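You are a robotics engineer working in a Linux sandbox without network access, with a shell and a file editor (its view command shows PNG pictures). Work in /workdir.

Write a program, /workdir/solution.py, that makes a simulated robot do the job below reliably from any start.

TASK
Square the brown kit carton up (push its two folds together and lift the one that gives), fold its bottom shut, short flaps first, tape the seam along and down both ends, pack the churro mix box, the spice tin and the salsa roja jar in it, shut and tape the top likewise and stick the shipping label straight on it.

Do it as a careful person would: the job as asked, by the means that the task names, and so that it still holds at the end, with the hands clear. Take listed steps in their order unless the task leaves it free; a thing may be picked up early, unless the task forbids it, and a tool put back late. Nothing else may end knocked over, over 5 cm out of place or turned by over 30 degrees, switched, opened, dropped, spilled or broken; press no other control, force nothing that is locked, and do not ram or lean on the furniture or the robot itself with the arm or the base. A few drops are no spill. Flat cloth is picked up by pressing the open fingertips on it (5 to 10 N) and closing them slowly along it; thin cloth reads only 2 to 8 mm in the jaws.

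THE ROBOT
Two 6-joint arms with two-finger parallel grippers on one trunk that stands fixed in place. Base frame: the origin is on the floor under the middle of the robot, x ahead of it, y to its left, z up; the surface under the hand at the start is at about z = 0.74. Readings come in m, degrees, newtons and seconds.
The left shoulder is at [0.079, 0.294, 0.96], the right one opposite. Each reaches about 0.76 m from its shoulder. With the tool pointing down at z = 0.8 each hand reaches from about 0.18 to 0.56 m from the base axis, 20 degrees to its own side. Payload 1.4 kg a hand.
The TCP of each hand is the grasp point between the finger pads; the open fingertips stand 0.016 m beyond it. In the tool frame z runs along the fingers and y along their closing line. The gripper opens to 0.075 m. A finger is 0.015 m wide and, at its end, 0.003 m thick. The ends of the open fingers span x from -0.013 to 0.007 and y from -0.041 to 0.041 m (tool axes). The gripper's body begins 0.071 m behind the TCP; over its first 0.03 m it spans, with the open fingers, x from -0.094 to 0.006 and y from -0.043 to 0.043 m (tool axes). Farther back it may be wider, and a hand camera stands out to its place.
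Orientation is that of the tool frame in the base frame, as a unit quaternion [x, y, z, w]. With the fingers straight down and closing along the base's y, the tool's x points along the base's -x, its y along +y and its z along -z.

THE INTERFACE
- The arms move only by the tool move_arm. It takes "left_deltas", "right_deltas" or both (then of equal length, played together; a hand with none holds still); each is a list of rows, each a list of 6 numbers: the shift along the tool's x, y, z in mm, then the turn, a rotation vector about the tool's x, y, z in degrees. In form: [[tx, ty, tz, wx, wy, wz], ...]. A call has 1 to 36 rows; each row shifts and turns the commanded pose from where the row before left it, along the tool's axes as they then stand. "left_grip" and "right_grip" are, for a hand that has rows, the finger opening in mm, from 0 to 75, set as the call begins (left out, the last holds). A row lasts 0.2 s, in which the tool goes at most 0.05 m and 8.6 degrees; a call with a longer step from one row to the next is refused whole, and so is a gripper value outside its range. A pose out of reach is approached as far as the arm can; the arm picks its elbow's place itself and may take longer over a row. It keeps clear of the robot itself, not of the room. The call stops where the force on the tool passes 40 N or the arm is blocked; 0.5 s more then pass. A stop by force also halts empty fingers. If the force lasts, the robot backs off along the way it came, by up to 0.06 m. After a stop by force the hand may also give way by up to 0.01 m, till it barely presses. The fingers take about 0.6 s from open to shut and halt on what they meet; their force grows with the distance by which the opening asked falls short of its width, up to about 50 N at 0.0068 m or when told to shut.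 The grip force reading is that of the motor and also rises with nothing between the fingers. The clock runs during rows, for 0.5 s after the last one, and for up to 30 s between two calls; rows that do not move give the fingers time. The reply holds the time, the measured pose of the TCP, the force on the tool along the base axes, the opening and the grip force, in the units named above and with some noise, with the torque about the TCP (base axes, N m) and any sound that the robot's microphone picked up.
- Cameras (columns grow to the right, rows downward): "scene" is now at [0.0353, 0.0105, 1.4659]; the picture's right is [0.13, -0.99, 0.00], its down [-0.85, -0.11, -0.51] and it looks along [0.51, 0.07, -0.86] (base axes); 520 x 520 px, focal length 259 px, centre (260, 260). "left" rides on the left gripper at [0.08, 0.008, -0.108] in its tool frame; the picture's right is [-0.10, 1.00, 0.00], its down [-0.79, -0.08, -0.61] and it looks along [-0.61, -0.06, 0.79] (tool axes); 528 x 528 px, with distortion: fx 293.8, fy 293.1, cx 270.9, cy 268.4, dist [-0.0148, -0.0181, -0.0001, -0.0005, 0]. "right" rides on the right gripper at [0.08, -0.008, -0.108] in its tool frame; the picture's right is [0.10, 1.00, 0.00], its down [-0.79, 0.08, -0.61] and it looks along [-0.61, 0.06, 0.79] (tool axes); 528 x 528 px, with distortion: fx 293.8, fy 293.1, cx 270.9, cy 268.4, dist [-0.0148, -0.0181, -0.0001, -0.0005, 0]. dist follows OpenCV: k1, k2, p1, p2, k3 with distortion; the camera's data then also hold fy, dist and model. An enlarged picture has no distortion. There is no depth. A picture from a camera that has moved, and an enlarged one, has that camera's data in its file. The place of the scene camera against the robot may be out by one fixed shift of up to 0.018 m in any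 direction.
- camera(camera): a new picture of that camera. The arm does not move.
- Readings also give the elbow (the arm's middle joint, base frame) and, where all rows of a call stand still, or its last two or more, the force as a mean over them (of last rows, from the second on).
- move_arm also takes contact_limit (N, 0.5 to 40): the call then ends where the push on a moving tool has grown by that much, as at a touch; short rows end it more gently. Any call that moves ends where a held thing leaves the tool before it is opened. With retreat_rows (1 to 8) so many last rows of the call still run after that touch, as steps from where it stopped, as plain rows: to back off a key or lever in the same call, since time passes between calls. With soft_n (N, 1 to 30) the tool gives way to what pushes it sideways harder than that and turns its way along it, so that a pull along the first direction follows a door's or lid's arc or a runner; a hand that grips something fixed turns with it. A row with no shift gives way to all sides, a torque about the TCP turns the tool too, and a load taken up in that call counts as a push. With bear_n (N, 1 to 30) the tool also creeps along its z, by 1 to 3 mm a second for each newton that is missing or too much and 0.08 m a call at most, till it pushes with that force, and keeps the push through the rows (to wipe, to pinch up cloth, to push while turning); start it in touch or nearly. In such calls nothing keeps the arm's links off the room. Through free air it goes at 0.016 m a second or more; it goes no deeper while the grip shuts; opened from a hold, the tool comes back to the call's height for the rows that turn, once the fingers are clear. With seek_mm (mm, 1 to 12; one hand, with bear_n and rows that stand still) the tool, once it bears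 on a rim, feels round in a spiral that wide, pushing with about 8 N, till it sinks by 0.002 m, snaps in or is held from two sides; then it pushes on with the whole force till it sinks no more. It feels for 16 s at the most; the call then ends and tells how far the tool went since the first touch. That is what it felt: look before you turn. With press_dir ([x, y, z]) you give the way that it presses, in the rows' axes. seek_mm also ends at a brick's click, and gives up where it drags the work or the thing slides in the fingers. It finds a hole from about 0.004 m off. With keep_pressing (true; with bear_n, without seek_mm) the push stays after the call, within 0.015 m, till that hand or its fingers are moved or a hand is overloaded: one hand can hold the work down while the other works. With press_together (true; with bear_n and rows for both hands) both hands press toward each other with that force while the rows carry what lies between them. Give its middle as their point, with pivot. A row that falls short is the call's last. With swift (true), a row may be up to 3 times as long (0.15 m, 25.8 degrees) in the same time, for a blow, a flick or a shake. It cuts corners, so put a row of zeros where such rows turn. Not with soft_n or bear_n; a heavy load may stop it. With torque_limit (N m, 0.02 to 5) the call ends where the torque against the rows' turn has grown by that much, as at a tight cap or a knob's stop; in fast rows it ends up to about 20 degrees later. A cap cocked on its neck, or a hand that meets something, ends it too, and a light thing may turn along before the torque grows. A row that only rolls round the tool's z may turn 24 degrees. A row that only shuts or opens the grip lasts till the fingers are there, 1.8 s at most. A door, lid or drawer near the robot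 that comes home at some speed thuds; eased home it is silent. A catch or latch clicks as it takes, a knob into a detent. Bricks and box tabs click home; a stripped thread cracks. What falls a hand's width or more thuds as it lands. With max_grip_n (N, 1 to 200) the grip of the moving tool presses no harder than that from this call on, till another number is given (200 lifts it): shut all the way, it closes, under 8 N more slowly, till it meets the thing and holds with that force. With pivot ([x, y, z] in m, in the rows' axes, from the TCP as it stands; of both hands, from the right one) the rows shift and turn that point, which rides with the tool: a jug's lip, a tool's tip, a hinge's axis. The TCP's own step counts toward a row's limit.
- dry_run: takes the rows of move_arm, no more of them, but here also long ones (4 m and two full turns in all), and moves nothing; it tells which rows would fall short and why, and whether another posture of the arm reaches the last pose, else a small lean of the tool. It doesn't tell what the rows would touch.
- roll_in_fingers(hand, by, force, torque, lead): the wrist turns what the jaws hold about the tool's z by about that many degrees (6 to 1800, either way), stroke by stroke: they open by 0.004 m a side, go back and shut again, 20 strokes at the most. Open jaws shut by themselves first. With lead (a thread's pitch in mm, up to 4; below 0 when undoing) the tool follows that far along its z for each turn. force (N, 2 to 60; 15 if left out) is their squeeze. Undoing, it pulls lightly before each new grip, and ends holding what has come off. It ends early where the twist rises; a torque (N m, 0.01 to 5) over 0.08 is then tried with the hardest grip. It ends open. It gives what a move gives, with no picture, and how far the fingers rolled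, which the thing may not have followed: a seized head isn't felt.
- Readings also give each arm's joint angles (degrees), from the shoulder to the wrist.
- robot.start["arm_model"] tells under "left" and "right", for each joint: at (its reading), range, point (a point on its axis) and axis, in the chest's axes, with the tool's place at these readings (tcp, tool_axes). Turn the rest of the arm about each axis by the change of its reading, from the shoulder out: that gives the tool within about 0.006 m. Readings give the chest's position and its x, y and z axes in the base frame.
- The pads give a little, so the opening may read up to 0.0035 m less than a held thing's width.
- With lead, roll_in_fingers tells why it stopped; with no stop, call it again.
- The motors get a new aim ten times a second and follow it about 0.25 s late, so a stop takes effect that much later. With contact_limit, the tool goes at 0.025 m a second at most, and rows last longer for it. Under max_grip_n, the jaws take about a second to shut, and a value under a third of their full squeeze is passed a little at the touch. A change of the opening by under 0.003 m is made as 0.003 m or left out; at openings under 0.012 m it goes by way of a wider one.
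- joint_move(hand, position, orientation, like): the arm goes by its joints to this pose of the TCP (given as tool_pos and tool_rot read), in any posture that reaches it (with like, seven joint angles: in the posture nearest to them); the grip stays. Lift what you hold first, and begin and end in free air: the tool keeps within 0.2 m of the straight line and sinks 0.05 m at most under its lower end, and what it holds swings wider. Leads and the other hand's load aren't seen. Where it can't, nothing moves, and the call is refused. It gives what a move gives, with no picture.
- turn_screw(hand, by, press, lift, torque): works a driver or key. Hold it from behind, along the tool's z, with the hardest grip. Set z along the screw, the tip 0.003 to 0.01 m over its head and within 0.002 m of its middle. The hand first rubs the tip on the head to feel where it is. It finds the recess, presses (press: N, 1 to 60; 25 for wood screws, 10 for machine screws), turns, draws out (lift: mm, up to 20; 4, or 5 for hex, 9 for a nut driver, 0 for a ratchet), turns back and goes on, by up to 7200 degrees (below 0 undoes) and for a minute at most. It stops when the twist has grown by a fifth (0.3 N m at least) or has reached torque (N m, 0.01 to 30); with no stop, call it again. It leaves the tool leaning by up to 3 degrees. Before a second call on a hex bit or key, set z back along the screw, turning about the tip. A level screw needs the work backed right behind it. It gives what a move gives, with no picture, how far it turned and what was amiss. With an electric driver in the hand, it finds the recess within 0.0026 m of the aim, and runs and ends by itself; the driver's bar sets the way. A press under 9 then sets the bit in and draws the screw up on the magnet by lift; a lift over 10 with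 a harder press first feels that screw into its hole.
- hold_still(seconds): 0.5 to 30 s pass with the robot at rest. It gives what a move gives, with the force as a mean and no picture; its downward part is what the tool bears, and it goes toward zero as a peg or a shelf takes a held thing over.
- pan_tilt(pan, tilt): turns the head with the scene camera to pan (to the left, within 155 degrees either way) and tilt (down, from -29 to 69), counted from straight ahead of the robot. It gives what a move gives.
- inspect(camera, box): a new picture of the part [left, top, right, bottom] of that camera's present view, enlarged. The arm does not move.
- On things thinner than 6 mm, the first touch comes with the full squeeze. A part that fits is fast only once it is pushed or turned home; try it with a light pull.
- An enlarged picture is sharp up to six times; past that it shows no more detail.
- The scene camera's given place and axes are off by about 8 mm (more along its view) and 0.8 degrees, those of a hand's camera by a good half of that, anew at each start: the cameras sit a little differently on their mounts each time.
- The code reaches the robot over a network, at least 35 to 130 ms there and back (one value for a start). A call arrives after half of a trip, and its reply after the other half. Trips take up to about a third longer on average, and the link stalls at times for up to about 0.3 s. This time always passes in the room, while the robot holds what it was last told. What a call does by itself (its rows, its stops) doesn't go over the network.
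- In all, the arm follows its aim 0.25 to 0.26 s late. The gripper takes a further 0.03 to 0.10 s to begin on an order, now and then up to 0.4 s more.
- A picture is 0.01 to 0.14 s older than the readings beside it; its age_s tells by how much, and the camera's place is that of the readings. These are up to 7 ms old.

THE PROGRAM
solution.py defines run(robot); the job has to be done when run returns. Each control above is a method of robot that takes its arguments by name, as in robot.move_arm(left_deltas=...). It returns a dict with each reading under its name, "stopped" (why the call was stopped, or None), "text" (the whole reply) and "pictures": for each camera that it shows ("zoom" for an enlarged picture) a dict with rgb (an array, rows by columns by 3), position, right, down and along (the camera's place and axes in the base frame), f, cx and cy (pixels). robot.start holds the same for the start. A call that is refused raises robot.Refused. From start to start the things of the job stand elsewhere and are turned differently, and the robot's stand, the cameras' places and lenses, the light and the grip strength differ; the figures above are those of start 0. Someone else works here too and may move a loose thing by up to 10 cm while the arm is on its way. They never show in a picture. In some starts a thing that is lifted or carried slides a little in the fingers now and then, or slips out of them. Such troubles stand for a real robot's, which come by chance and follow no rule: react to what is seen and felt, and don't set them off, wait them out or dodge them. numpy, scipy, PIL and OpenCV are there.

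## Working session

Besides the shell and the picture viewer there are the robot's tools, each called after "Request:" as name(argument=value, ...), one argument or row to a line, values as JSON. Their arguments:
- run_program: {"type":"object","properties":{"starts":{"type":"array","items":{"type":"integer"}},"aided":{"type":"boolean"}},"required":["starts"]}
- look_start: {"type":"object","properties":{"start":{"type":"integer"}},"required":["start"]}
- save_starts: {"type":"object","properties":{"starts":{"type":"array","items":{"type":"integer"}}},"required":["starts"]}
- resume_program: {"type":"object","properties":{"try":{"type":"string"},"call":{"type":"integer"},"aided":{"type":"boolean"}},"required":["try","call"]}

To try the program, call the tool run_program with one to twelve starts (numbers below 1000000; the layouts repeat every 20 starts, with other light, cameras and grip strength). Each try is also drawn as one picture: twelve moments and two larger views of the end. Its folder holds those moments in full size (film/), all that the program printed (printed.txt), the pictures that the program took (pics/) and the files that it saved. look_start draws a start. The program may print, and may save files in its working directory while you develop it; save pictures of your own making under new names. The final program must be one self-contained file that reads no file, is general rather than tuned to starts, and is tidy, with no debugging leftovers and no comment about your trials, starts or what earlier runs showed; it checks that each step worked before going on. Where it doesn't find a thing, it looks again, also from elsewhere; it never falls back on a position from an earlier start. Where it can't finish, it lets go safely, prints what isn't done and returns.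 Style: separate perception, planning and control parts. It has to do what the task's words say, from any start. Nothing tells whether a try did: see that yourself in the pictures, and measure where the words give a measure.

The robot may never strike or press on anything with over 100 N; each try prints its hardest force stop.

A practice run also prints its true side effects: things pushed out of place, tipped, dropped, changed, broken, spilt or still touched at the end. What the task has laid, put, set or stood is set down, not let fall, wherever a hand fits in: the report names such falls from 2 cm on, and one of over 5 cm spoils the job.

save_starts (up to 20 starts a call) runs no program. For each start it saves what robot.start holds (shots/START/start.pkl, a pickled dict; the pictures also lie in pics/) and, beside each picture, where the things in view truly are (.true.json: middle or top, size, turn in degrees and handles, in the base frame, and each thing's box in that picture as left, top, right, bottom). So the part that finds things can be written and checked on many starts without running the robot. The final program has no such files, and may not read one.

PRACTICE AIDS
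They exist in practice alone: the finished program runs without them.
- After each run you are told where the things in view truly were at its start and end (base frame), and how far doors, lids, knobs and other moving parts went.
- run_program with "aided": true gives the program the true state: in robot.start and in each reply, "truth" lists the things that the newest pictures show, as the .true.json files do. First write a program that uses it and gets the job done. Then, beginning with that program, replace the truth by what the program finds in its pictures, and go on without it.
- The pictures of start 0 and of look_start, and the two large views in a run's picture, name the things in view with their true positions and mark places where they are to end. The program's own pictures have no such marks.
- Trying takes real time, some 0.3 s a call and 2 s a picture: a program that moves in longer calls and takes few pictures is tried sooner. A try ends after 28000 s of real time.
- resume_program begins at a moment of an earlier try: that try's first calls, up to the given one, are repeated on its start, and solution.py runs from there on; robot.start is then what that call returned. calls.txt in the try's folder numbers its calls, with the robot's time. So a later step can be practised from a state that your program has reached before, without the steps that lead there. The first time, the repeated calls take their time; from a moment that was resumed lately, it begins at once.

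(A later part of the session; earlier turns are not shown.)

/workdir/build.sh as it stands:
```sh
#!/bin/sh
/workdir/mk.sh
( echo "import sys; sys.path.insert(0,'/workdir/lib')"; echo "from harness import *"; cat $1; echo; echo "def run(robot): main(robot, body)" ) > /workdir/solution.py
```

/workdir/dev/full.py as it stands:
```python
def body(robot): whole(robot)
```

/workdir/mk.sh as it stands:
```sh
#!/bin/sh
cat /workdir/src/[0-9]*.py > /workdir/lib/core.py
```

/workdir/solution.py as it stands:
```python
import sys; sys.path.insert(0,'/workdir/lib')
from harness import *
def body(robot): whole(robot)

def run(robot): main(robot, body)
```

```bash
cd /workdir && cat src/80_job.py | tail -n +331; cat src/90_run.py
```

```text
        if not bent:
            raise Failure("the short flaps do not give")
        self.note_carton(self.carton.but(short=90))
        self.see_carton()

    def fold_short_flaps(self):
        def score(place):
            carton, solids = self.carton.but(place=place), self.room.without("carton")
            return min([plan_overbending(carton, solids)[1]] + [plan_creasing(carton, wall, solids)[1] for wall in uncreased])

        while not self.creased:
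            uncreased = [wall for wall, angle in zip(SHORT, self.carton.short) if angle < 15]
            if self.carton.short.min() > 80 and score(self.carton.place) <= -9:
                return
            if score(self.carton.place) < -.3:
                self.shift(max(self.places.folding, key=score))
            if uncreased:
                self.crease(uncreased[0])
            else:
                self.overbend_short_flaps()
                self.creased = True

    def shut_long_flaps(self):
        """Folds the far long flap and pins it, then folds the near one; the left hand stays on both."""
        rig, across = self.rig, self.carton.lid[:3, 1]
        grip, poses, pushes, spreading = planned(*plan_long_flaps(self.carton, self.room.without("carton")), "shut the long flaps")
        *far, above = poses[RIGHT]
        if self.carton.long[1] > 15:
            grip = shifted(grip, .045 * Z)
        rig.travel({LEFT: shifted(grip, .055 * Z), RIGHT: above}, {LEFT: GRIPPING_GAP, RIGHT: 0})
        self.expect_carton()
        rig.stroke({LEFT: [grip]})
        origin = rig.lag(LEFT)
        rig.grip({LEFT: .001}, max_grip_n=200)
        gripped = rig.widths[LEFT] > .0015
        self.fold(RIGHT, far, pushes[RIGHT], Aim(grip, -4 * Z) if gripped else None)
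        pin = Aim(rig.aims[RIGHT].T, -PINNING * Z)
        rig.stroke({LEFT: [grip], RIGHT: [pin]})
        if rig.lag(RIGHT)[2] > .018:
            raise Failure("the fingers have slipped off a long flap")
        drift = gripped * (origin - rig.lag(LEFT)) @ across * across
        self.note_carton(self.carton.but(place=self.carton.place + drift))
        if not gripped:
            place = self.carton.place
            self.see_carton()
            drift = (self.carton.place - place) * [1, 1, 0]
            rig.travel({LEFT: shifted(grip, drift)})
        *near, above = [shifted(T, drift) for T in poses[LEFT]]
        rig.grip({LEFT: .03})
        rig.stroke({LEFT: [shifted(grip, .055 * Z + drift)]}, speed=.15)
        rig.stroke({LEFT: [raised(LEFT, above, .03), above]}, speed=.2, turning=40, openings={LEFT: 0})
        drift = drift + self.fold(LEFT, near, pushes[LEFT], pin)
        spreading = [Aim(shifted(T, drift), -force * Z) for T, force in zip(spreading, SPREADING)]
        rig.stroke({LEFT: spreading[:2], RIGHT: [pin]})
        lack = np.clip(rig.lag(LEFT) @ across, 0, .022)
        rig.stroke({LEFT: [Aim(shifted(aim.T, -lack / 2 * across), aim.force) for aim in spreading[2:]]}, openings={LEFT: HOLDING_GAP + lack})
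        rig.lift_off(RIGHT)
        if abs(rig.lag(LEFT)[2]) > .012 or abs(rig.lag(LEFT) @ across) > .014:
            raise Failure("the long flaps do not lie flat")
        self.note_carton(self.carton.but(short=90, long=90))

    def take_gun(self):
        for _ in range(3):
            self.stage_gun()
            try:
                if self.take(RIGHT, GUN, TAPING_GRASP):
                    return
            except Stopped:
                if self.rig.loads[RIGHT]:
                    raise
                self.rig.stroke({RIGHT: [backed(self.rig.tool(RIGHT), APPROACH)]}, openings={RIGHT: OPEN}, max_grip_n=200)
                self.find(GUN)
        raise Failure("the tape gun could not be picked up")

    def measure_for_taping(self):
        """Measures the carton with the camera of the hand that is to guide the gun."""
        seen = self.see_carton()
        carton, fit = self.sight_carton(self.carton, hand=RIGHT)
        if fit > SURE:
            self.note_carton(carton)
        elif not seen:
            raise Failure("the carton is not to be seen")

    def lay(self, roller, part, places):
        """Rolls one of the four parts of the tape on; a part that was done before makes no sound."""
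        if not self.rig.aims[RIGHT].force.any():
            roller.land(*places[0])
        roller.roll(places, part < self.taped)
        self.taped = max(self.taped, part + 1)
        self.note_carton(roller.carton)

    def tape(self):
        """Runs one strip up the right wall, along the seam and down the left wall, and cuts it."""
        rig, roller = self.rig, Roller(self.rig, self.carton)
        wall, first_half, second_half = TAPE_WAY
        if self.taped < 2:
            roller.come(*first_half[0])
            roller.feel(*first_half[0])
            roller.glide((*first_half[0], .014), (-END - BEND / 2, 106, .025), (-END - BEND, 110, .028), (*wall[0], .025), (*wall[0], .01))
            self.lay(roller, 0, wall)
            roller.glide(wall[-1], (-END - BEND, 110, .01), (-END - BEND / 2, 106, .014), (*first_half[0], .012))
            self.lay(roller, 1, first_half)
            self.lift_left()
        else:
            roller.come(*second_half[0])
        self.lay(roller, 2, second_half)
        last, hold = planned(*plan_taping(self.carton, self.room.without("carton")), "hold the carton against the roller")
        roller.glide(second_half[-1], (END, last, .012), (END + BEND / 2, last, .02), (END + BEND, last, .022))
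        rig.travel({LEFT: shifted(hold.T, .03 * Z)}, {LEFT: 0})
        rig.stroke({LEFT: [hold.T, Aim(hold.T, hold.force * Z), hold]})
        roller.glide((END + BEND, last, .03), (BRINK, last, .025), (BRINK, last, .006))
        self.lay(roller, 3, [(BRINK, last), (TAIL, last)])
        roller.glide((TAIL, last), (TAIL + .01, last, .008))
        self.lift_left()
        roller.glide(*CUTTING)

    def lift_left(self):
        self.rig.lift_off(LEFT)
        self.rest(LEFT)

    def seal(self):
        """Folds the upper end shut, short flaps first, and tapes it."""
        if self.taped < 4:
            self.stage_gun()
            self.fold_short_flaps()
            if self.carton.off(self.places.taping) > .035 or tapability(self.carton, self.room.without("carton")) < 0:
                self.shift(self.places.taping, .012)
            if self.taped < 2:
                self.shut_long_flaps()
            self.measure_for_taping()
            self.take_gun()
            self.tape()
            self.put(RIGHT, self.poses[GUN])
        self.see_carton(self.carton.but(long=SPRUNG))
        self.taped = 0
        if self.carton.long.min() < 80:
            raise Failure("the tape does not hold the flaps")
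        self.creased = False

    # ---- packing and labelling ----

    def pick_for_packing(self, name, beside):
        """Picks one of the goods up with a grasp that leaves room in the carton, after laying it handier if need be."""
        grips, rooms = plan_packing_grasps(self.carton, name, beside)

        def handier():
            goals = free_places(name, self.poses[name][:2, 3], self.table, self.room.without(name, "table"), Swept(cartons=[self.carton]))
            goals = goals[np.argsort(effort(goals, self.poses[name]) - 4 * goals[:, 1, 3])[:600]]
            picks = packing_picks(name, goals, grips, rooms, self.room.without(name)).max((1, 2))
            return goals[picks > -9], effort(goals[picks > -9], self.poses[name]) - picks[picks > -9]

        for _ in range(4):
            scores = packing_picks(name, self.poses[name][None], grips, rooms, self.room.without(name))[0]
            side, k = np.unravel_index(scores.argmax(), scores.shape)
            if scores.max() <= -9:
                self.carry(name, handier)
            elif self.take(LEFT, name, symmetries(name)[side] @ grips[k]):
                self.rig.loads[LEFT].T = self.rig.loads[LEFT].T @ symmetries(name)[side]
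                return grips[k]
        raise Failure(f"the {name} could not be picked up")

    def pack(self, name):
        """Sets one of the goods down on the carton's floor."""
        rig = self.rig
        if name in self.packed:
            return
        if self.carton.off(self.places.packing) > .05 or roominess(self.carton) < roominess(self.carton.but(place=self.places.packing)) - .002:
            self.shift(self.places.packing, .012)
        self.rest(RIGHT)
        beside = [s for other, T in self.packed.items() for s in thing_solids(other, self.carton.ground @ T)]
        grip = self.pick_for_packing(name, beside)
        self.see_carton()
        way = plan_packing_way(self.carton, name, grip, beside)
        rig.travel({LEFT: way[-1]})
        self.expect_carton()
        for level, legs in ((5, way[5:4:-1]), (2, way[4:1:-1]), (0, way[1::-1])):
            rig.stroke({LEFT: legs}, speed=.09)
            if level == 2:
                rig.settle(LEFT)
            if rig.lag(LEFT)[2] < -.018:
                rig.stroke({LEFT: way[level + 1:]})
                raise Failure(f"the {name} does not go down into the carton")
        if not rig.holds(LEFT):
            raise Failure(f"the {name} has slipped out of the fingers")
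        self.packed[name] = resting_in(name, inv(self.carton.ground) @ rig.tool(LEFT) @ rig.loads[LEFT].T)
        rig.loads[LEFT] = None
        rig.grip({LEFT: gripped_width(name) + .012}, max_grip_n=200)
        rig.stroke({LEFT: way[1:]}, speed=.15)

    def label_on_feeder(self):
        return self.confirm(LABEL, [self.rig.view("scene", apply(self.poses[LABEL], CORNERS * .11))], self.poses[LABEL])

    def label_on_carton(self):
        """The label's place on the carton's top, if it is there."""
        lid = self.carton.lid @ pose(BOARD * Z)
        for hand in (None, RIGHT):
            view = self.look_from(hand, lid[:3, 3]) if hand else self.rig.view("scene", apply(lid, CORNERS * [.16, .12, .02]))
            place, fit = fit_thing([view], LABEL, self.carton.place - [0, 0, 90], (.05, .05, 15), pose((lid[2, 3] - SHAPES[LABEL][1]) * Z))
            if fit > LIKELY:
                return place_of(inv(self.carton.ground) @ planar(*place, TABLE))

    def lay_label(self):
        """Takes the label by its overhang, lays it along the seam and presses it on."""
        rig = self.rig

        def plan(carton):
            return plan_label(self.poses[LABEL], carton, self.room.without(LABEL, "carton"))

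        if plan(self.carton)[1] < .35:
            self.shift(max(self.places.labelling, key=lambda place: plan(self.carton.but(place=place))[1]))
        self.rest(*HANDS)
        if not self.label_on_feeder():
            self.find(LABEL)
        pinch, held, spot, laying, taps = planned(*plan(self.carton), "stick the label on")
        pinch = self.poses[LABEL] @ pinch
        rig.travel({LEFT: backed(pinch, .045)}, {LEFT: PINCH_GAP})
        shift, fit = find_label_shift(rig.view(LEFT), self.poses[LABEL])
        if fit < SURE and not self.label_on_feeder():
            raise Failure("the label is not where it was")
        pinch = shifted(pinch, shift * (fit > SURE) - DROOP * Z)
        rig.stroke({LEFT: [backed(pinch, .035)]}, speed=.08)
        rig.settle(LEFT)
        rig.stroke({LEFT: [pinch]}, speed=.08)
        rig.grip({LEFT: 0}, wait=.6)
        del self.room.solids[LABEL]
        rig.stroke({LEFT: [shifted(pinch, .015 * Z), shifted(pinch, .07 * Z)]}, speed=.06)
        rig.loads[LEFT] = Load(LABEL, held)
        rig.travel({LEFT: laying[0]})
        if self.label_on_feeder():
            rig.loads[LEFT] = None
            raise Failure("the fingers missed the label")
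        self.expect_carton()
        rig.stroke({LEFT: laying[1:]}, speed=.05)
        rig.loads[LEFT], self.labelled = None, True
        rig.travel({RIGHT: shifted(taps[0], .03 * Z)}, {RIGHT: .04})
        rig.stroke({RIGHT: [taps[0], Aim(taps[0], -TAPPING * Z)]}, speed=.08)
        rig.grip({LEFT: .008})
        away = shifted(laying[-1], -.03 * spot[:3, 1])
        rig.stroke({LEFT: [away, raised(LEFT, away, .04)]}, speed=.05)
        self.rest(LEFT)
        for width in (.056, .016):
            rig.stroke({RIGHT: [rig.aims[RIGHT].T, shifted(rig.aims[RIGHT].T, .012 * Z)]})
            rig.grip({RIGHT: width})
            rig.stroke({RIGHT: [aim for T in taps for aim in (shifted(T, .01 * Z), T, Aim(T, -TAPPING * Z), Aim(T, -TAPPING * Z), T, shifted(T, .01 * Z))]})
            taps = taps[::-1]
        rig.stroke({RIGHT: [raised(RIGHT, taps[0], .05)]})

    def stick_label(self):
        if not self.labelled:
            self.lay_label()
        self.rest(*HANDS)
        self.see_carton()
        place = self.label_on_carton()
        if place is None:
            raise Failure("the label is not to be seen on the carton")
        if abs(wrap(place[2] + 90, 180)) > 10:
            print("The label has come to lie askew.")

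    # ---- the whole job ----

    def other_states(self):
        """What else the carton may look like after a step that went amiss."""
        carton = self.carton
        if carton.stance == LYING and carton.loose:
            return [carton.but(corner=corner) for corner in (FLAT, 25, 45, 65, 90)] + [Carton(carton.place, ON_FLAPS)]
        if carton.stance == LYING:
            return [Carton(carton.place, ON_BOTTOM), Carton(carton.place, ON_FLAPS, short=90, long=90)]
        states = [carton.but(long=SPRUNG if carton.long.min() > 80 else 90)] * bool(self.taped)
        if carton.loose:
            return states + [Carton(carton.place, corner=corner) for corner in (60, 90) if carton.short.max() < 20]
        return states + [Carton(carton.place, short=90, long=90)] * (not self.packed)

    def recover(self):
        if self.creased and self.taped < 2:
            self.note_carton(self.carton.but(long=np.minimum(self.carton.long, SPRUNG)))
        self.let_go()
        if self.places:
            self.see_carton(*self.other_states())
            if self.carton.long.min() < 80:
                self.taped = min(self.taped, 1)
        for name in sorted(set(self.fallen) - set(self.packed)):
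            self.retrieve(name)

    def attempt(self, step, *arguments):
        """Does a step, with a fresh look and a new beginning where it fails."""
        for left in (3, 2, 1, 0):
            try:
                if left < 3:
                    self.recover()
                return step(*arguments)
            except Failure:
                if not left:
                    raise

    def steps(self):
        return [("finding the things", self.survey), ("squaring the carton", self.square_up),
                ("standing it bottom up", self.stand_up), ("shutting and taping its bottom", self.seal),
                ("turning it over", self.turn_over), *((f"packing the {name}", self.pack, name) for name in GOODS),
                ("shutting and taping its top", self.seal), ("sticking the label on", self.stick_label),
                ("putting the tape gun back", self.return_gun)]


def run(robot):
    job = Job(robot)
    steps = job.steps()
    try:
        while steps:
            job.attempt(*steps[0][1:])
            steps.pop(0)
    except (Failure, robot.Refused) as failure:
        print(f"Stopped because {failure}. Not done:", "; ".join(step[0] for step in steps))
    for ending in (job.let_go, job.return_gun, job.let_go):
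        try:
            ending()
        except (Failure, robot.Refused) as failure:
            print(f"Could not tidy up: {failure}")
```

```bash
cd /workdir && ./build.sh dev/full.py && rm -rf /tmp/src_059 && cp -r src /tmp/src_059 && df -h /workdir | tail -1
```

```text
/dev/vda        252G  7.3G   74G   9% /
```

Request:
run_program(
  starts=[5,6,8,9,10,13,14,16,20,23,27,31],
  aided=true,
)

```text
start 5: the program ran to its end; ended at 1074 s after 720 calls; force stops 0; side effects: none; picture: runs/059_start5/film.png
truly, at the start (base frame, m): brown kit carton middle [0.519, -0.215, 0.742], turned -65.0 degrees; churro mix box middle [0.548, 0.012, 0.759], turned -87.0 degrees; brown kit carton inside top [0.479, -0.234, 0.818], turned -65.0 degrees; spice tin middle [0.464, 0.018, 0.756], turned 96.0 degrees; salsa roja jar middle [0.495, 0.112, 0.76], turned -10.0 degrees; shipping label middle [0.707, 0.005, 0.815], turned -63.0 degrees; brown kit carton left bottom flap middle [0.427, -0.22, 0.748], turned to 0.0 degrees (shut 90.0, open 0.0); brown kit carton front bottom flap middle [0.439, -0.253, 0.742], turned to 0.0 degrees (shut 90.0, open 0.0); brown kit carton left wall middle [0.504, -0.184, 0.748], turned to 2.0 degrees (shut 90.0, open 0.0); brown kit carton back bottom flap middle [0.503, -0.389, 0.751], turned to 0.0 degrees (shut 90.0, open 0.0); brown kit carton back wall middle [0.583, -0.351, 0.751], turned to 178.0 degrees (shut 90.0, open 0.0); folded teal t-shirt middle [0.576, 0.588, 0.791], turned -90.0 degrees; brown kit carton left top flap middle [0.581, -0.147, 0.748], turned to 0.0 degrees (shut 90.0, open 0.0); folded teal t-shirt middle [0.578, 0.595, 0.771], turned -89.0 degrees; brown kit carton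 front top flap middle [0.599, -0.177, 0.742], turned to 0.0 degrees (shut 90.0, open 0.0); folded teal t-shirt middle [0.566, 0.589, 0.75], turned -91.0 degrees
truly, at the end (base frame, m): brown kit carton middle [0.549, -0.157, 0.792], turned -70.0 degrees; shipping label middle [0.441, -0.205, 0.845], turned -161.0 degrees; folded teal t-shirt middle [0.576, 0.588, 0.791], turned -90.0 degrees; folded teal t-shirt middle [0.578, 0.595, 0.771], turned -89.0 degrees; folded teal t-shirt middle [0.566, 0.589, 0.75], turned -91.0 degrees; brown kit carton back wall middle [0.407, -0.216, 0.792], turned to 92.5 degrees (shut 90.0, open 0.0); brown kit carton back top flap middle [0.443, -0.203, 0.843], turned to 90.3 degrees (shut 90.0, open 0.0); brown kit carton right top flap middle [0.502, -0.256, 0.839], turned to 90.0 degrees (shut 90.0, open 0.0); brown kit carton right wall middle [0.516, -0.291, 0.792], turned to 87.5 degrees (shut 90.0, open 0.0)
truly, parts that move: brown kit carton left bottom flap turns from 90 (shut) to 0 (open) degrees: 0 at the start, 0 to 145.7 on the way, 89.7 at the end; brown kit carton front bottom flap turns from 90 (shut) to 0 (open) degrees: 0 at the start, 0 to 90.3 on the way, 90 at the end; brown kit carton left wall turns from 90 (shut) to 0 (open) degrees: 2 at the start, 2 to 135 on the way, 87.5 at the end; brown kit carton back bottom flap turns from 90 (shut) to 0 (open) degrees: 0 at the start, -10 to 90.3 on the way, 90 at the end; brown kit carton back wall turns from 90 (shut) to 0 (open) degrees: 178 at the start, 45 to 178 on the way, 92.5 at the end; brown kit carton left top flap turns from 90 (shut) to 0 (open) degrees: 0 at the start, -0.8 to 153.9 on the way, 92.7 at the end; brown kit carton front top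 flap turns from 90 (shut) to 0 (open) degrees: 0 at the start, -8.8 to 90.4 on the way, 90.3 at the end; brown kit carton back top flap turns from 90 (shut) to 0 (open) degrees: 0 at the start, -5.9 to 90.4 on the way, 90.3 at the end

start 6: the program ran to its end; ended at 399 s after 263 calls; force stops 0; side effects: none; picture: runs/059_start6/film.png
truly, at the start (base frame, m): brown kit carton middle [0.505, -0.167, 0.742], turned -98.0 degrees; churro mix box middle [0.557, 0.034, 0.759], turned -47.0 degrees; brown kit carton inside top [0.461, -0.16, 0.818], turned -98.0 degrees; spice tin middle [0.438, 0.047, 0.756], turned -130.0 degrees; salsa roja jar middle [0.491, 0.171, 0.76], turned 171.0 degrees; shipping label middle [0.682, 0.081, 0.815], turned -95.0 degrees; brown kit carton back bottom flap middle [0.395, -0.302, 0.751], turned to 0.0 degrees (shut 90.0, open 0.0); brown kit carton front bottom flap middle [0.417, -0.154, 0.742], turned to 0.0 degrees (shut 90.0, open 0.0); brown kit carton left bottom flap middle [0.426, -0.12, 0.748], turned to 0.0 degrees (shut 90.0, open 0.0); brown kit carton back wall middle [0.483, -0.315, 0.751], turned to 178.0 degrees (shut 90.0, open 0.0); brown kit carton left wall middle [0.51, -0.132, 0.748], turned to 2.0 degrees (shut 90.0, open 0.0); brown kit carton back top flap middle [0.57, -0.328, 0.751], turned to 0.0 degrees (shut 90.0, open 0.0); brown kit carton front top flap middle [0.593, -0.18, 0.742], turned to 0.0 degrees (shut 90.0, open 0.0); brown kit carton left top flap middle [0.594, -0.145, 0.748], turned to 0.0 degrees (shut 90.0, open 0.0); folded teal t-shirt middle [0.576, 0.638, 0.791], turned -90.0 degrees; folded teal t-shirt middle [0.578, 0.645, 0.771], turned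 -89.0 degrees
truly, at the end (base frame, m): brown kit carton middle [0.394, -0.152, 0.866], turned -89.0 degrees; churro mix box middle [0.571, 0.3, 0.759], turned -30.0 degrees; spice tin middle [0.442, 0.295, 0.756], turned -91.0 degrees; salsa roja jar middle [0.486, 0.193, 0.76], turned -177.0 degrees; shipping label middle [0.682, 0.081, 0.815], turned -95.0 degrees; brown kit carton right bottom flap middle [0.474, -0.227, 0.913], turned to 90.2 degrees (shut 90.0, open 0.0); brown kit carton front bottom flap middle [0.425, -0.151, 0.94], turned to 53.1 degrees (shut 90.0, open 0.0); brown kit carton right top flap middle [0.474, -0.265, 0.782], turned to -0.0 degrees (shut 90.0, open 0.0); folded teal t-shirt middle [0.576, 0.638, 0.791], turned -90.0 degrees
truly, parts that move: brown kit carton back bottom flap turns from 90 (shut) to 0 (open) degrees: 0 at the start, -9.1 to 90.3 on the way, 53.3 at the end; brown kit carton front bottom flap turns from 90 (shut) to 0 (open) degrees: 0 at the start, -1.4 to 90.3 on the way, 53.1 at the end; brown kit carton left bottom flap turns from 90 (shut) to 0 (open) degrees: 0 at the start, -0.6 to 143.3 on the way, 88.8 at the end; brown kit carton back wall turns from 90 (shut) to 0 (open) degrees: 178 at the start, 45 to 178 on the way, 92.6 at the end; brown kit carton left wall turns from 90 (shut) to 0 (open) degrees: 2 at the start, 2 to 135 on the way, 87.4 at the end; brown kit carton back top flap turns from 90 (shut) to 0 (open) degrees: 0 at the start, 0 to 7.3 on the way, 1.6 at the end; brown kit carton front top flap turns from 90 (shut) to 0 (open) degrees: 0 at the start, -4.7 to 5.9 on the way, -0 at the end; brown kit carton left top flap turns from 90 (shut) to 0 (open) degrees: 0 at the start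, 0 to 1.4 on the way, 1.3 at the end

start 8: the program ran to its end; ended at 825 s after 524 calls; force stops 0; side effects: none; picture: runs/059_start8/film.png
truly, at the start (base frame, m): churro mix box middle [0.463, -0.071, 0.759], turned 16.0 degrees; brown kit carton inside top [0.47, -0.25, 0.818], turned -91.0 degrees; spice tin middle [0.481, 0.07, 0.756], turned -80.0 degrees; salsa roja jar middle [0.322, -0.052, 0.76], turned 94.0 degrees; shipping label middle [0.595, -0.052, 0.815], turned -89.0 degrees; brown kit carton left bottom flap middle [0.43, -0.215, 0.748], turned to 0.0 degrees (shut 90.0, open 0.0); brown kit carton front bottom flap middle [0.426, -0.25, 0.742], turned to 0.0 degrees (shut 90.0, open 0.0); folded teal t-shirt middle [0.476, 0.538, 0.791], turned -90.0 degrees; brown kit carton back bottom flap middle [0.424, -0.4, 0.751], turned to 0.0 degrees (shut 90.0, open 0.0); folded teal t-shirt middle [0.478, 0.545, 0.771], turned -89.0 degrees; folded teal t-shirt middle [0.466, 0.539, 0.75], turned -91.0 degrees; brown kit carton left wall middle [0.515, -0.215, 0.748], turned to 2.0 degrees (shut 90.0, open 0.0); brown kit carton back wall middle [0.513, -0.4, 0.751], turned to 178.0 degrees (shut 90.0, open 0.0); brown kit carton left top flap middle [0.6, -0.216, 0.748], turned to 0.0 degrees (shut 90.0, open 0.0); brown kit carton front top flap middle [0.603, -0.251, 0.742], turned to 0.0 degrees (shut 90.0, open 0.0); brown kit carton back top flap middle [0.602, -0.401, 0.751], turned to 0.0 degrees (shut 90.0, open 0.0)
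truly, at the end (base frame, m): brown kit carton middle [0.512, -0.167, 0.792], turned -74.0 degrees; shipping label middle [0.403, -0.204, 0.845], turned -165.0 degrees; folded teal t-shirt middle [0.476, 0.538, 0.791], turned -90.0 degrees; folded teal t-shirt middle [0.478, 0.545, 0.771], turned -89.0 degrees; folded teal t-shirt middle [0.466, 0.539, 0.75], turned -91.0 degrees; red tape gun middle [0.47, -0.619, 0.769], turned 1.0 degrees; brown kit carton right top flap middle [0.458, -0.263, 0.839], turned to 90.0 degrees (shut 90.0, open 0.0); brown kit carton right wall middle [0.47, -0.299, 0.792], turned to 87.5 degrees (shut 90.0, open 0.0); brown kit carton back top flap middle [0.403, -0.205, 0.843], turned to 90.3 degrees (shut 90.0, open 0.0); brown kit carton back wall middle [0.366, -0.216, 0.792], turned to 92.5 degrees (shut 90.0, open 0.0)
truly, parts that move: brown kit carton left bottom flap turns from 90 (shut) to 0 (open) degrees: 0 at the start, -1.4 to 148.2 on the way, 89.7 at the end; brown kit carton front bottom flap turns from 90 (shut) to 0 (open) degrees: 0 at the start, -1.6 to 90.3 on the way, 90 at the end; brown kit carton back bottom flap turns from 90 (shut) to 0 (open) degrees: 0 at the start, -11 to 90.3 on the way, 90 at the end; brown kit carton left wall turns from 90 (shut) to 0 (open) degrees: 2 at the start, 2 to 135 on the way, 87.5 at the end; brown kit carton back wall turns from 90 (shut) to 0 (open) degrees: 178 at the start, 45 to 178 on the way, 92.5 at the end; brown kit carton left top flap turns from 90 (shut) to 0 (open) degrees: 0 at the start, -0.7 to 154.5 on the way, 93.1 at the end; brown kit carton front top flap turns from 90 (shut) to 0 (open) degrees: 0 at the start, -10.7 to 90.4 on the way, 90.3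 at the end; brown kit carton back top flap turns from 90 (shut) to 0 (open) degrees: 0 at the start, -6.4 to 90.4 on the way, 90.3 at the end

start 9: the program ran to its end; ended at 784 s after 471 calls; force stops 0; side effects: none; picture: runs/059_start9/film.png
truly, at the start (base frame, m): brown kit carton middle [0.499, -0.206, 0.742], turned -73.0 degrees; churro mix box middle [0.515, 0.013, 0.759], turned 36.0 degrees; brown kit carton inside top [0.456, -0.219, 0.818], turned -73.0 degrees; spice tin middle [0.394, 0.043, 0.756], turned 78.0 degrees; salsa roja jar middle [0.426, 0.236, 0.76], turned 0.0 degrees; shipping label middle [0.627, 0.05, 0.815], turned -93.0 degrees; brown kit carton left bottom flap middle [0.407, -0.197, 0.748], turned to 0.0 degrees (shut 90.0, open 0.0); brown kit carton front bottom flap middle [0.414, -0.232, 0.742], turned to 0.0 degrees (shut 90.0, open 0.0); brown kit carton left wall middle [0.488, -0.172, 0.748], turned to 2.0 degrees (shut 90.0, open 0.0); brown kit carton back bottom flap middle [0.457, -0.375, 0.751], turned to 0.0 degrees (shut 90.0, open 0.0); brown kit carton back wall middle [0.542, -0.349, 0.751], turned to 178.0 degrees (shut 90.0, open 0.0); brown kit carton left top flap middle [0.57, -0.148, 0.748], turned to 0.0 degrees (shut 90.0, open 0.0); brown kit carton front top flap middle [0.584, -0.18, 0.742], turned to 0.0 degrees (shut 90.0, open 0.0); brown kit carton back top flap middle [0.627, -0.324, 0.751], turned to 0.0 degrees (shut 90.0, open 0.0); label feeder middle [0.653, 0.049, 0.777], turned -93.0 degrees
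truly, at the end (base frame, m): brown kit carton middle [0.514, -0.167, 0.792], turned -97.0 degrees; shipping label middle [0.402, -0.167, 0.845], turned 174.0 degrees; folded teal t-shirt middle [0.476, 0.638, 0.791], turned -90.0 degrees; folded teal t-shirt middle [0.478, 0.645, 0.771], turned -89.0 degrees; folded teal t-shirt middle [0.466, 0.639, 0.75], turned -91.0 degrees; red tape gun middle [0.479, -0.635, 0.769], turned 22.0 degrees; brown kit carton right wall middle [0.424, -0.272, 0.792], turned to 87.5 degrees (shut 90.0, open 0.0); brown kit carton right top flap middle [0.427, -0.234, 0.839], turned to 90.0 degrees (shut 90.0, open 0.0); brown kit carton back top flap middle [0.398, -0.16, 0.843], turned to 90.3 degrees (shut 90.0, open 0.0)
truly, parts that move: brown kit carton left bottom flap turns from 90 (shut) to 0 (open) degrees: 0 at the start, -0.7 to 152 on the way, 89.7 at the end; brown kit carton front bottom flap turns from 90 (shut) to 0 (open) degrees: 0 at the start, -0.5 to 90.4 on the way, 90 at the end; brown kit carton left wall turns from 90 (shut) to 0 (open) degrees: 2 at the start, 2 to 135 on the way, 87.5 at the end; brown kit carton back bottom flap turns from 90 (shut) to 0 (open) degrees: 0 at the start, -10.7 to 90.4 on the way, 90 at the end; brown kit carton back wall turns from 90 (shut) to 0 (open) degrees: 178 at the start, 45 to 178 on the way, 92.5 at the end; brown kit carton left top flap turns from 90 (shut) to 0 (open) degrees: 0 at the start, -1.2 to 155.2 on the way, 93.5 at the end; brown kit carton front top flap turns from 90 (shut) to 0 (open) degrees: 0 at the start, -10.5 to 90.4 on the way, 90.3 at the end; brown kit carton back top flap turns from 90 (shut) to 0 (open) degrees: 0 at the start, -3.8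 to 90.4 on the way, 90.3 at the end

start 10: the program ran to its end; ended at 1070 s after 671 calls; force stops 0; side effects: none; picture: runs/059_start10/film.png
truly, at the start (base frame, m): brown kit carton middle [0.32, -0.099, 0.742], turned -77.0 degrees; churro mix box middle [0.384, 0.129, 0.759], turned -108.0 degrees; brown kit carton inside top [0.277, -0.11, 0.818], turned -77.0 degrees; spice tin middle [0.29, 0.168, 0.756], turned 98.0 degrees; salsa roja jar middle [0.291, 0.302, 0.76], turned -4.0 degrees; shipping label middle [0.503, 0.183, 0.815], turned -124.0 degrees; brown kit carton left bottom flap middle [0.229, -0.084, 0.748], turned to 0.0 degrees (shut 90.0, open 0.0); brown kit carton left wall middle [0.312, -0.065, 0.748], turned to 2.0 degrees (shut 90.0, open 0.0); brown kit carton front bottom flap middle [0.234, -0.12, 0.742], turned to 0.0 degrees (shut 90.0, open 0.0); label feeder middle [0.524, 0.169, 0.777], turned -124.0 degrees; brown kit carton left top flap middle [0.395, -0.046, 0.748], turned to 0.0 degrees (shut 90.0, open 0.0); brown kit carton front top flap middle [0.407, -0.079, 0.742], turned to 0.0 degrees (shut 90.0, open 0.0); brown kit carton back bottom flap middle [0.268, -0.266, 0.751], turned to 0.0 degrees (shut 90.0, open 0.0); brown kit carton back wall middle [0.354, -0.245, 0.751], turned to 178.0 degrees (shut 90.0, open 0.0); brown kit carton back top flap middle [0.441, -0.225, 0.751], turned to 0.0 degrees (shut 90.0, open 0.0)
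truly, at the end (base frame, m): brown kit carton middle [0.538, -0.142, 0.792], turned -96.0 degrees; shipping label middle [0.503, 0.183, 0.815], turned -124.0 degrees; red tape gun middle [0.444, -0.474, 0.769], turned -12.0 degrees; folded teal t-shirt middle [0.416, 0.739, 0.75], turned -91.0 degrees; brown kit carton right wall middle [0.451, -0.249, 0.792], turned to 87.5 degrees (shut 90.0, open 0.0); brown kit carton right top flap middle [0.453, -0.211, 0.839], turned to 90.0 degrees (shut 90.0, open 0.0)
truly, parts that move: brown kit carton left bottom flap turns from 90 (shut) to 0 (open) degrees: 0 at the start, -1.2 to 148.2 on the way, 89.7 at the end; brown kit carton left wall turns from 90 (shut) to 0 (open) degrees: 2 at the start, 2 to 135 on the way, 87.5 at the end; brown kit carton front bottom flap turns from 90 (shut) to 0 (open) degrees: 0 at the start, -1.5 to 90.3 on the way, 90 at the end; brown kit carton left top flap turns from 90 (shut) to 0 (open) degrees: 0 at the start, -1.5 to 154.7 on the way, 93.2 at the end; brown kit carton front top flap turns from 90 (shut) to 0 (open) degrees: 0 at the start, -10 to 90.4 on the way, 90.3 at the end; brown kit carton back bottom flap turns from 90 (shut) to 0 (open) degrees: 0 at the start, -11.8 to 90.4 on the way, 90 at the end; brown kit carton back wall turns from 90 (shut) to 0 (open) degrees: 178 at the start, 45 to 178 on the way, 92.5 at the end; brown kit carton back top flap turns from 90 (shut) to 0 (open) degrees: 0 at the start, -2.5 to 90.4 on the way, 90.3 at the end

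start 13: the program ran to its end; ended at 902 s after 557 calls; force stops 0; side effects: none; picture: runs/059_start13/film.png
truly, at the start (base frame, m): brown kit carton middle [0.428, -0.062, 0.742], turned -79.0 degrees; churro mix box middle [0.413, 0.149, 0.759], turned 168.0 degrees; brown kit carton inside top [0.384, -0.071, 0.818], turned -79.0 degrees; spice tin middle [0.62, -0.015, 0.756], turned -162.0 degrees; salsa roja jar middle [0.449, 0.26, 0.76], turned -92.0 degrees; shipping label middle [0.623, 0.169, 0.815], turned -91.0 degrees; brown kit carton left bottom flap middle [0.338, -0.044, 0.748], turned to 0.0 degrees (shut 90.0, open 0.0); brown kit carton front bottom flap middle [0.34, -0.079, 0.742], turned to 0.0 degrees (shut 90.0, open 0.0); brown kit carton left wall middle [0.421, -0.028, 0.748], turned to 2.0 degrees (shut 90.0, open 0.0); brown kit carton back bottom flap middle [0.368, -0.226, 0.751], turned to 0.0 degrees (shut 90.0, open 0.0); brown kit carton back wall middle [0.456, -0.21, 0.751], turned to 178.0 degrees (shut 90.0, open 0.0); brown kit carton left top flap middle [0.505, -0.012, 0.748], turned to 0.0 degrees (shut 90.0, open 0.0); brown kit carton front top flap middle [0.515, -0.046, 0.742], turned to 0.0 degrees (shut 90.0, open 0.0); brown kit carton back top flap middle [0.543, -0.193, 0.751], turned to 0.0 degrees (shut 90.0, open 0.0); label feeder middle [0.649, 0.168, 0.777], turned -91.0 degrees
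truly, at the end (base frame, m): brown kit carton middle [0.516, -0.134, 0.792], turned -90.0 degrees; shipping label middle [0.623, 0.169, 0.815], turned -91.0 degrees; folded teal t-shirt middle [0.476, 0.738, 0.791], turned -90.0 degrees; red tape gun middle [0.513, -0.477, 0.769], turned -6.0 degrees; brown kit carton right wall middle [0.439, -0.248, 0.792], turned to 87.5 degrees (shut 90.0, open 0.0); brown kit carton right top flap middle [0.438, -0.21, 0.839], turned to 90.0 degrees (shut 90.0, open 0.0); folded teal t-shirt middle [0.478, 0.745, 0.771], turned -89.0 degrees; folded teal t-shirt middle [0.466, 0.739, 0.75], turned -91.0 degrees
truly, parts that move: brown kit carton left bottom flap turns from 90 (shut) to 0 (open) degrees: 0 at the start, -0.2 to 147.7 on the way, 89.7 at the end; brown kit carton front bottom flap turns from 90 (shut) to 0 (open) degrees: 0 at the start, -2.5 to 90.3 on the way, 90 at the end; brown kit carton left wall turns from 90 (shut) to 0 (open) degrees: 2 at the start, 2 to 135 on the way, 87.5 at the end; brown kit carton back bottom flap turns from 90 (shut) to 0 (open) degrees: 0 at the start, -11.9 to 90.4 on the way, 90 at the end; brown kit carton back wall turns from 90 (shut) to 0 (open) degrees: 178 at the start, 45 to 178 on the way, 92.5 at the end; brown kit carton left top flap turns from 90 (shut) to 0 (open) degrees: 0 at the start, -1.1 to 154.5 on the way, 93.2 at the end; brown kit carton front top flap turns from 90 (shut) to 0 (open) degrees: 0 at the start, -13.4 to 90.4 on the way, 90.3 at the end; brown kit carton back top flap turns from 90 (shut) to 0 (open) degrees: 0 at the start, -2.1 to 90.4 on the way, 90.3 at the end

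start 14: the program ran to its end; ended at 869 s after 532 calls; force stops 0; side effects: none; picture: runs/059_start14/film.png
truly, at the start (base frame, m): brown kit carton middle [0.493, -0.214, 0.742], turned -102.0 degrees; churro mix box middle [0.503, 0.04, 0.759], turned -87.0 degrees; brown kit carton inside top [0.449, -0.204, 0.818], turned -102.0 degrees; spice tin middle [0.406, -0.012, 0.756], turned 44.0 degrees; salsa roja jar middle [0.563, 0.156, 0.76], turned 148.0 degrees; shipping label middle [0.645, 0.026, 0.815], turned -86.0 degrees; brown kit carton left bottom flap middle [0.417, -0.161, 0.748], turned to 0.0 degrees (shut 90.0, open 0.0); brown kit carton front bottom flap middle [0.406, -0.195, 0.742], turned to 0.0 degrees (shut 90.0, open 0.0); brown kit carton back bottom flap middle [0.374, -0.341, 0.751], turned to 0.0 degrees (shut 90.0, open 0.0); brown kit carton left wall middle [0.5, -0.179, 0.748], turned to 2.0 degrees (shut 90.0, open 0.0); brown kit carton back wall middle [0.461, -0.36, 0.751], turned to 178.0 degrees (shut 90.0, open 0.0); folded teal t-shirt middle [0.526, 0.638, 0.791], turned -90.0 degrees; folded teal t-shirt middle [0.528, 0.645, 0.771], turned -89.0 degrees; brown kit carton left top flap middle [0.583, -0.197, 0.748], turned to 0.0 degrees (shut 90.0, open 0.0); folded teal t-shirt middle [0.516, 0.639, 0.75], turned -91.0 degrees; brown kit carton front top flap middle [0.58, -0.233, 0.742], turned to 0.0 degrees (shut 90.0, open 0.0)
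truly, at the end (base frame, m): brown kit carton middle [0.53, -0.168, 0.792], turned -73.0 degrees; shipping label middle [0.422, -0.211, 0.845], turned -163.0 degrees; folded teal t-shirt middle [0.526, 0.638, 0.791], turned -90.0 degrees; folded teal t-shirt middle [0.528, 0.645, 0.771], turned -89.0 degrees; brown kit carton right top flap middle [0.478, -0.264, 0.839], turned to 90.0 degrees (shut 90.0, open 0.0); folded teal t-shirt middle [0.516, 0.639, 0.75], turned -91.0 degrees; brown kit carton back top flap middle [0.422, -0.208, 0.843], turned to 90.3 degrees (shut 90.0, open 0.0); brown kit carton back wall middle [0.385, -0.219, 0.792], turned to 92.6 degrees (shut 90.0, open 0.0); brown kit carton right wall middle [0.49, -0.3, 0.792], turned to 87.4 degrees (shut 90.0, open 0.0); red tape gun middle [0.513, -0.635, 0.769], turned -8.0 degrees
truly, parts that move: brown kit carton left bottom flap turns from 90 (shut) to 0 (open) degrees: 0 at the start, 0 to 152.3 on the way, 89.7 at the end; brown kit carton front bottom flap turns from 90 (shut) to 0 (open) degrees: 0 at the start, -0.2 to 90.4 on the way, 90 at the end; brown kit carton back bottom flap turns from 90 (shut) to 0 (open) degrees: 0 at the start, -12.1 to 90.3 on the way, 90 at the end; brown kit carton left wall turns from 90 (shut) to 0 (open) degrees: 2 at the start, 2 to 135 on the way, 87.4 at the end; brown kit carton back wall turns from 90 (shut) to 0 (open) degrees: 178 at the start, 45 to 178 on the way, 92.6 at the end; brown kit carton left top flap turns from 90 (shut) to 0 (open) degrees: 0 at the start, -0.2 to 154.5 on the way, 93.2 at the end; brown kit carton front top flap turns from 90 (shut) to 0 (open) degrees: 0 at the start, -10.3 to 90.4 on the way, 90.3 at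 the end; brown kit carton right bottom flap turns from 90 (shut) to 0 (open) degrees: -0 at the start, -0 to 150.3 on the way, 90 at the end

start 16: the program ran to its end; ended at 784 s after 483 calls; force stops 0; side effects: none; picture: runs/059_start16/film.png
truly, at the start (base frame, m): brown kit carton middle [0.528, -0.083, 0.742], turned -94.0 degrees; churro mix box middle [0.439, 0.095, 0.759], turned 136.0 degrees; brown kit carton inside top [0.483, -0.08, 0.818], turned -94.0 degrees; spice tin middle [0.568, 0.252, 0.756], turned -12.0 degrees; salsa roja jar middle [0.424, 0.303, 0.76], turned 141.0 degrees; shipping label middle [0.665, 0.175, 0.815], turned -90.0 degrees; brown kit carton front bottom flap middle [0.439, -0.077, 0.742], turned to 0.0 degrees (shut 90.0, open 0.0); brown kit carton left bottom flap middle [0.445, -0.042, 0.748], turned to 0.0 degrees (shut 90.0, open 0.0); brown kit carton back bottom flap middle [0.429, -0.226, 0.751], turned to 0.0 degrees (shut 90.0, open 0.0); brown kit carton left wall middle [0.53, -0.048, 0.748], turned to 2.0 degrees (shut 90.0, open 0.0); brown kit carton back wall middle [0.518, -0.232, 0.751], turned to 178.0 degrees (shut 90.0, open 0.0); brown kit carton left top flap middle [0.615, -0.053, 0.748], turned to 0.0 degrees (shut 90.0, open 0.0); brown kit carton front top flap middle [0.616, -0.089, 0.742], turned to 0.0 degrees (shut 90.0, open 0.0); brown kit carton back top flap middle [0.606, -0.238, 0.751], turned to 0.0 degrees (shut 90.0, open 0.0); folded teal t-shirt middle [0.576, 0.738, 0.791], turned -90.0 degrees
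truly, at the end (base frame, m): brown kit carton middle [0.536, -0.142, 0.792], turned -89.0 degrees; shipping label middle [0.424, -0.151, 0.845], turned -179.0 degrees; brown kit carton right wall middle [0.461, -0.258, 0.792], turned to 87.4 degrees (shut 90.0, open 0.0); brown kit carton right top flap middle [0.458, -0.22, 0.839], turned to 90.0 degrees (shut 90.0, open 0.0)
truly, parts that move: brown kit carton front bottom flap turns from 90 (shut) to 0 (open) degrees: 0 at the start, -1.2 to 90.3 on the way, 90 at the end; brown kit carton left bottom flap turns from 90 (shut) to 0 (open) degrees: 0 at the start, -0.7 to 144.2 on the way, 89.7 at the end; brown kit carton back bottom flap turns from 90 (shut) to 0 (open) degrees: 0 at the start, -10.8 to 90.4 on the way, 90 at the end; brown kit carton left wall turns from 90 (shut) to 0 (open) degrees: 2 at the start, 2 to 135 on the way, 87.4 at the end; brown kit carton back wall turns from 90 (shut) to 0 (open) degrees: 178 at the start, 45 to 178 on the way, 92.6 at the end; brown kit carton left top flap turns from 90 (shut) to 0 (open) degrees: 0 at the start, -1.5 to 153.2 on the way, 92.1 at the end; brown kit carton front top flap turns from 90 (shut) to 0 (open) degrees: 0 at the start, -10.6 to 90.4 on the way, 90.3 at the end; brown kit carton back top flap turns from 90 (shut) to 0 (open) degrees: 0 at the start, -1.4 to 90.4 on the way, 90.3 at the end

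start 20: the program ran to its end; ended at 543 s after 317 calls; force stops 0; side effects: none; picture: runs/059_start20/film.png
truly, at the start (base frame, m): brown kit carton middle [0.371, -0.08, 0.742], turned -73.0 degrees; churro mix box middle [0.433, 0.207, 0.759], turned 23.0 degrees; brown kit carton inside top [0.328, -0.093, 0.818], turned -73.0 degrees; spice tin middle [0.299, 0.126, 0.756], turned 25.0 degrees; salsa roja jar middle [0.494, 0.386, 0.76], turned -111.0 degrees; shipping label middle [0.582, 0.175, 0.815], turned -97.0 degrees; brown kit carton left bottom flap middle [0.28, -0.071, 0.748], turned to 0.0 degrees (shut 90.0, open 0.0); brown kit carton front bottom flap middle [0.286, -0.106, 0.742], turned to 0.0 degrees (shut 90.0, open 0.0); brown kit carton left wall middle [0.361, -0.047, 0.748], turned to 2.0 degrees (shut 90.0, open 0.0); brown kit carton left top flap middle [0.442, -0.022, 0.748], turned to 0.0 degrees (shut 90.0, open 0.0); brown kit carton front top flap middle [0.456, -0.055, 0.742], turned to 0.0 degrees (shut 90.0, open 0.0); brown kit carton back bottom flap middle [0.329, -0.249, 0.751], turned to 0.0 degrees (shut 90.0, open 0.0); brown kit carton back wall middle [0.414, -0.224, 0.751], turned to 178.0 degrees (shut 90.0, open 0.0); brown kit carton back top flap middle [0.499, -0.198, 0.751], turned to 0.0 degrees (shut 90.0, open 0.0); label feeder middle [0.608, 0.171, 0.777], turned -97.0 degrees; red tape gun middle [0.436, -0.404, 0.769], turned 0.0 degrees
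truly, at the end (base frame, m): brown kit carton middle [0.473, -0.028, 0.792], turned -89.0 degrees; churro mix box middle [0.358, -0.035, 0.766], turned -88.0 degrees; spice tin middle [0.298, 0.125, 0.756], turned 25.0 degrees; salsa roja jar middle [0.44, -0.073, 0.768], turned 96.0 degrees; shipping label middle [0.582, 0.175, 0.815], turned -97.0 degrees; red tape gun middle [0.447, -0.408, 0.769], turned 2.0 degrees; folded teal t-shirt middle [0.426, 0.788, 0.791], turned -90.0 degrees; folded teal t-shirt middle [0.428, 0.795, 0.771], turned -89.0 degrees; folded teal t-shirt middle [0.416, 0.789, 0.75], turned -91.0 degrees; brown kit carton right top flap middle [0.398, -0.143, 0.877], turned to 0.0 degrees (shut 90.0, open 0.0)
truly, parts that move: brown kit carton left bottom flap turns from 90 (shut) to 0 (open) degrees: 0 at the start, -1.7 to 151.3 on the way, 90 at the end; brown kit carton front bottom flap turns from 90 (shut) to 0 (open) degrees: 0 at the start, -0.7 to 90.4 on the way, 90.3 at the end; brown kit carton left wall turns from 90 (shut) to 0 (open) degrees: 2 at the start, 2 to 135 on the way, 87.8 at the end; brown kit carton left top flap turns from 90 (shut) to 0 (open) degrees: 0 at the start, 0 to 0 on the way, -0 at the end; brown kit carton front top flap turns from 90 (shut) to 0 (open) degrees: 0 at the start, -10.4 to 4 on the way, 1 at the end; brown kit carton back bottom flap turns from 90 (shut) to 0 (open) degrees: 0 at the start, -11.1 to 90.4 on the way, 90.3 at the end; brown kit carton back wall turns from 90 (shut) to 0 (open) degrees: 178 at the start, 45 to 178 on the way, 92.2 at the end; brown kit carton back top flap turns from 90 (shut) to 0 (open) degrees: 0 at the start, -0.5 to 3.5 on the way, -0.5 at the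 end

start 23: the program ran to its end; ended at 269 s after 140 calls; force stops 0; side effects: none; picture: runs/059_start23/film.png
truly, at the start (base frame, m): brown kit carton middle [0.384, -0.143, 0.742], turned -61.0 degrees; churro mix box middle [0.39, 0.071, 0.759], turned -128.0 degrees; brown kit carton inside top [0.345, -0.165, 0.818], turned -61.0 degrees; spice tin middle [0.27, 0.038, 0.756], turned 11.0 degrees; salsa roja jar middle [0.428, 0.231, 0.76], turned -170.0 degrees; shipping label middle [0.536, 0.081, 0.815], turned -70.0 degrees; brown kit carton left bottom flap middle [0.293, -0.153, 0.748], turned to 0.0 degrees (shut 90.0, open 0.0); brown kit carton left wall middle [0.367, -0.112, 0.748], turned to 2.0 degrees (shut 90.0, open 0.0); brown kit carton front bottom flap middle [0.307, -0.186, 0.742], turned to 0.0 degrees (shut 90.0, open 0.0); brown kit carton back bottom flap middle [0.379, -0.317, 0.751], turned to 0.0 degrees (shut 90.0, open 0.0); brown kit carton back wall middle [0.457, -0.274, 0.751], turned to 178.0 degrees (shut 90.0, open 0.0); brown kit carton left top flap middle [0.442, -0.071, 0.748], turned to 0.0 degrees (shut 90.0, open 0.0); brown kit carton front top flap middle [0.462, -0.1, 0.742], turned to 0.0 degrees (shut 90.0, open 0.0); brown kit carton back top flap middle [0.535, -0.231, 0.751], turned to 0.0 degrees (shut 90.0, open 0.0); label feeder middle [0.56, 0.09, 0.777], turned -70.0 degrees; carton leaflet middle [0.766, -0.307, 0.873], turned -94.0 degrees
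truly, at the end (base frame, m): brown kit carton middle [0.378, -0.105, 0.742], turned -85.0 degrees; churro mix box middle [0.328, 0.276, 0.759], turned -119.0 degrees; brown kit carton inside top [0.333, -0.109, 0.818], turned -85.0 degrees; spice tin middle [0.466, 0.317, 0.756], turned 1.0 degrees; salsa roja jar middle [0.428, 0.231, 0.76], turned -170.0 degrees; shipping label middle [0.536, 0.081, 0.815], turned -70.0 degrees; folded teal t-shirt middle [0.426, 0.638, 0.791], turned -90.0 degrees; folded teal t-shirt middle [0.428, 0.645, 0.771], turned -89.0 degrees; folded teal t-shirt middle [0.416, 0.639, 0.75], turned -91.0 degrees; brown kit carton right bottom flap middle [0.311, -0.297, 0.744], turned to -0.0 degrees (shut 90.0, open 0.0); red tape gun middle [0.464, -0.604, 0.769], turned -14.0 degrees; brown kit carton back bottom flap middle [0.303, -0.263, 0.751], turned to 0.0 degrees (shut 90.0, open 0.0); brown kit carton right wall middle [0.395, -0.29, 0.744], turned to 2.0 degrees (shut 90.0, open 0.0); brown kit carton back wall middle [0.392, -0.254, 0.751], turned to 178.0 degrees (shut 90.0, open 0.0); brown kit carton right top flap middle [0.48, -0.281, 0.744], turned to -0.0 degrees (shut 90.0, open 0.0)
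truly, parts that move: brown kit carton left bottom flap turns from 90 (shut) to 0 (open) degrees: 0 at the start, 0 to 0 on the way, 0 at the end; brown kit carton left wall turns from 90 (shut) to 0 (open) degrees: 2 at the start, 2 to 2 on the way, 2 at the end; brown kit carton front bottom flap turns from 90 (shut) to 0 (open) degrees: 0 at the start, 0 to 0 on the way, 0 at the end; brown kit carton back bottom flap turns from 90 (shut) to 0 (open) degrees: 0 at the start, 0 to 0 on the way, 0 at the end; brown kit carton back wall turns from 90 (shut) to 0 (open) degrees: 178 at the start, 178 to 178 on the way, 178 at the end; brown kit carton left top flap turns from 90 (shut) to 0 (open) degrees: 0 at the start, 0 to 0 on the way, 0 at the end; brown kit carton front top flap turns from 90 (shut) to 0 (open) degrees: 0 at the start, 0 to 0 on the way, 0 at the end; brown kit carton back top flap turns from 90 (shut) to 0 (open) degrees: 0 at the start, 0 to 0 on the way, 0 at the end

start 27: the program ran to its end; ended at 800 s after 485 calls; force stops 0; side effects: none; picture: runs/059_start27/film.png
truly, at the start (base frame, m): brown kit carton middle [0.433, -0.083, 0.742], turned -72.0 degrees; churro mix box middle [0.374, 0.121, 0.759], turned -42.0 degrees; brown kit carton inside top [0.391, -0.097, 0.818], turned -72.0 degrees; spice tin middle [0.496, 0.271, 0.756], turned 59.0 degrees; salsa roja jar middle [0.507, 0.117, 0.76], turned -73.0 degrees; shipping label middle [0.626, 0.145, 0.815], turned -116.0 degrees; brown kit carton left bottom flap middle [0.342, -0.076, 0.748], turned to 0.0 degrees (shut 90.0, open 0.0); brown kit carton front bottom flap middle [0.349, -0.111, 0.742], turned to 0.0 degrees (shut 90.0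, open 0.0); brown kit carton left wall middle [0.423, -0.05, 0.748], turned to 2.0 degrees (shut 90.0, open 0.0); brown kit carton back bottom flap middle [0.395, -0.253, 0.751], turned to 0.0 degrees (shut 90.0, open 0.0); brown kit carton back wall middle [0.48, -0.226, 0.751], turned to 178.0 degrees (shut 90.0, open 0.0); brown kit carton left top flap middle [0.503, -0.024, 0.748], turned to 0.0 degrees (shut 90.0, open 0.0); brown kit carton front top flap middle [0.518, -0.056, 0.742], turned to 0.0 degrees (shut 90.0, open 0.0); brown kit carton back top flap middle [0.564, -0.198, 0.751], turned to 0.0 degrees (shut 90.0, open 0.0); red tape gun middle [0.49, -0.447, 0.769], turned 20.0 degrees; label feeder middle [0.649, 0.134, 0.777], turned -116.0 degrees
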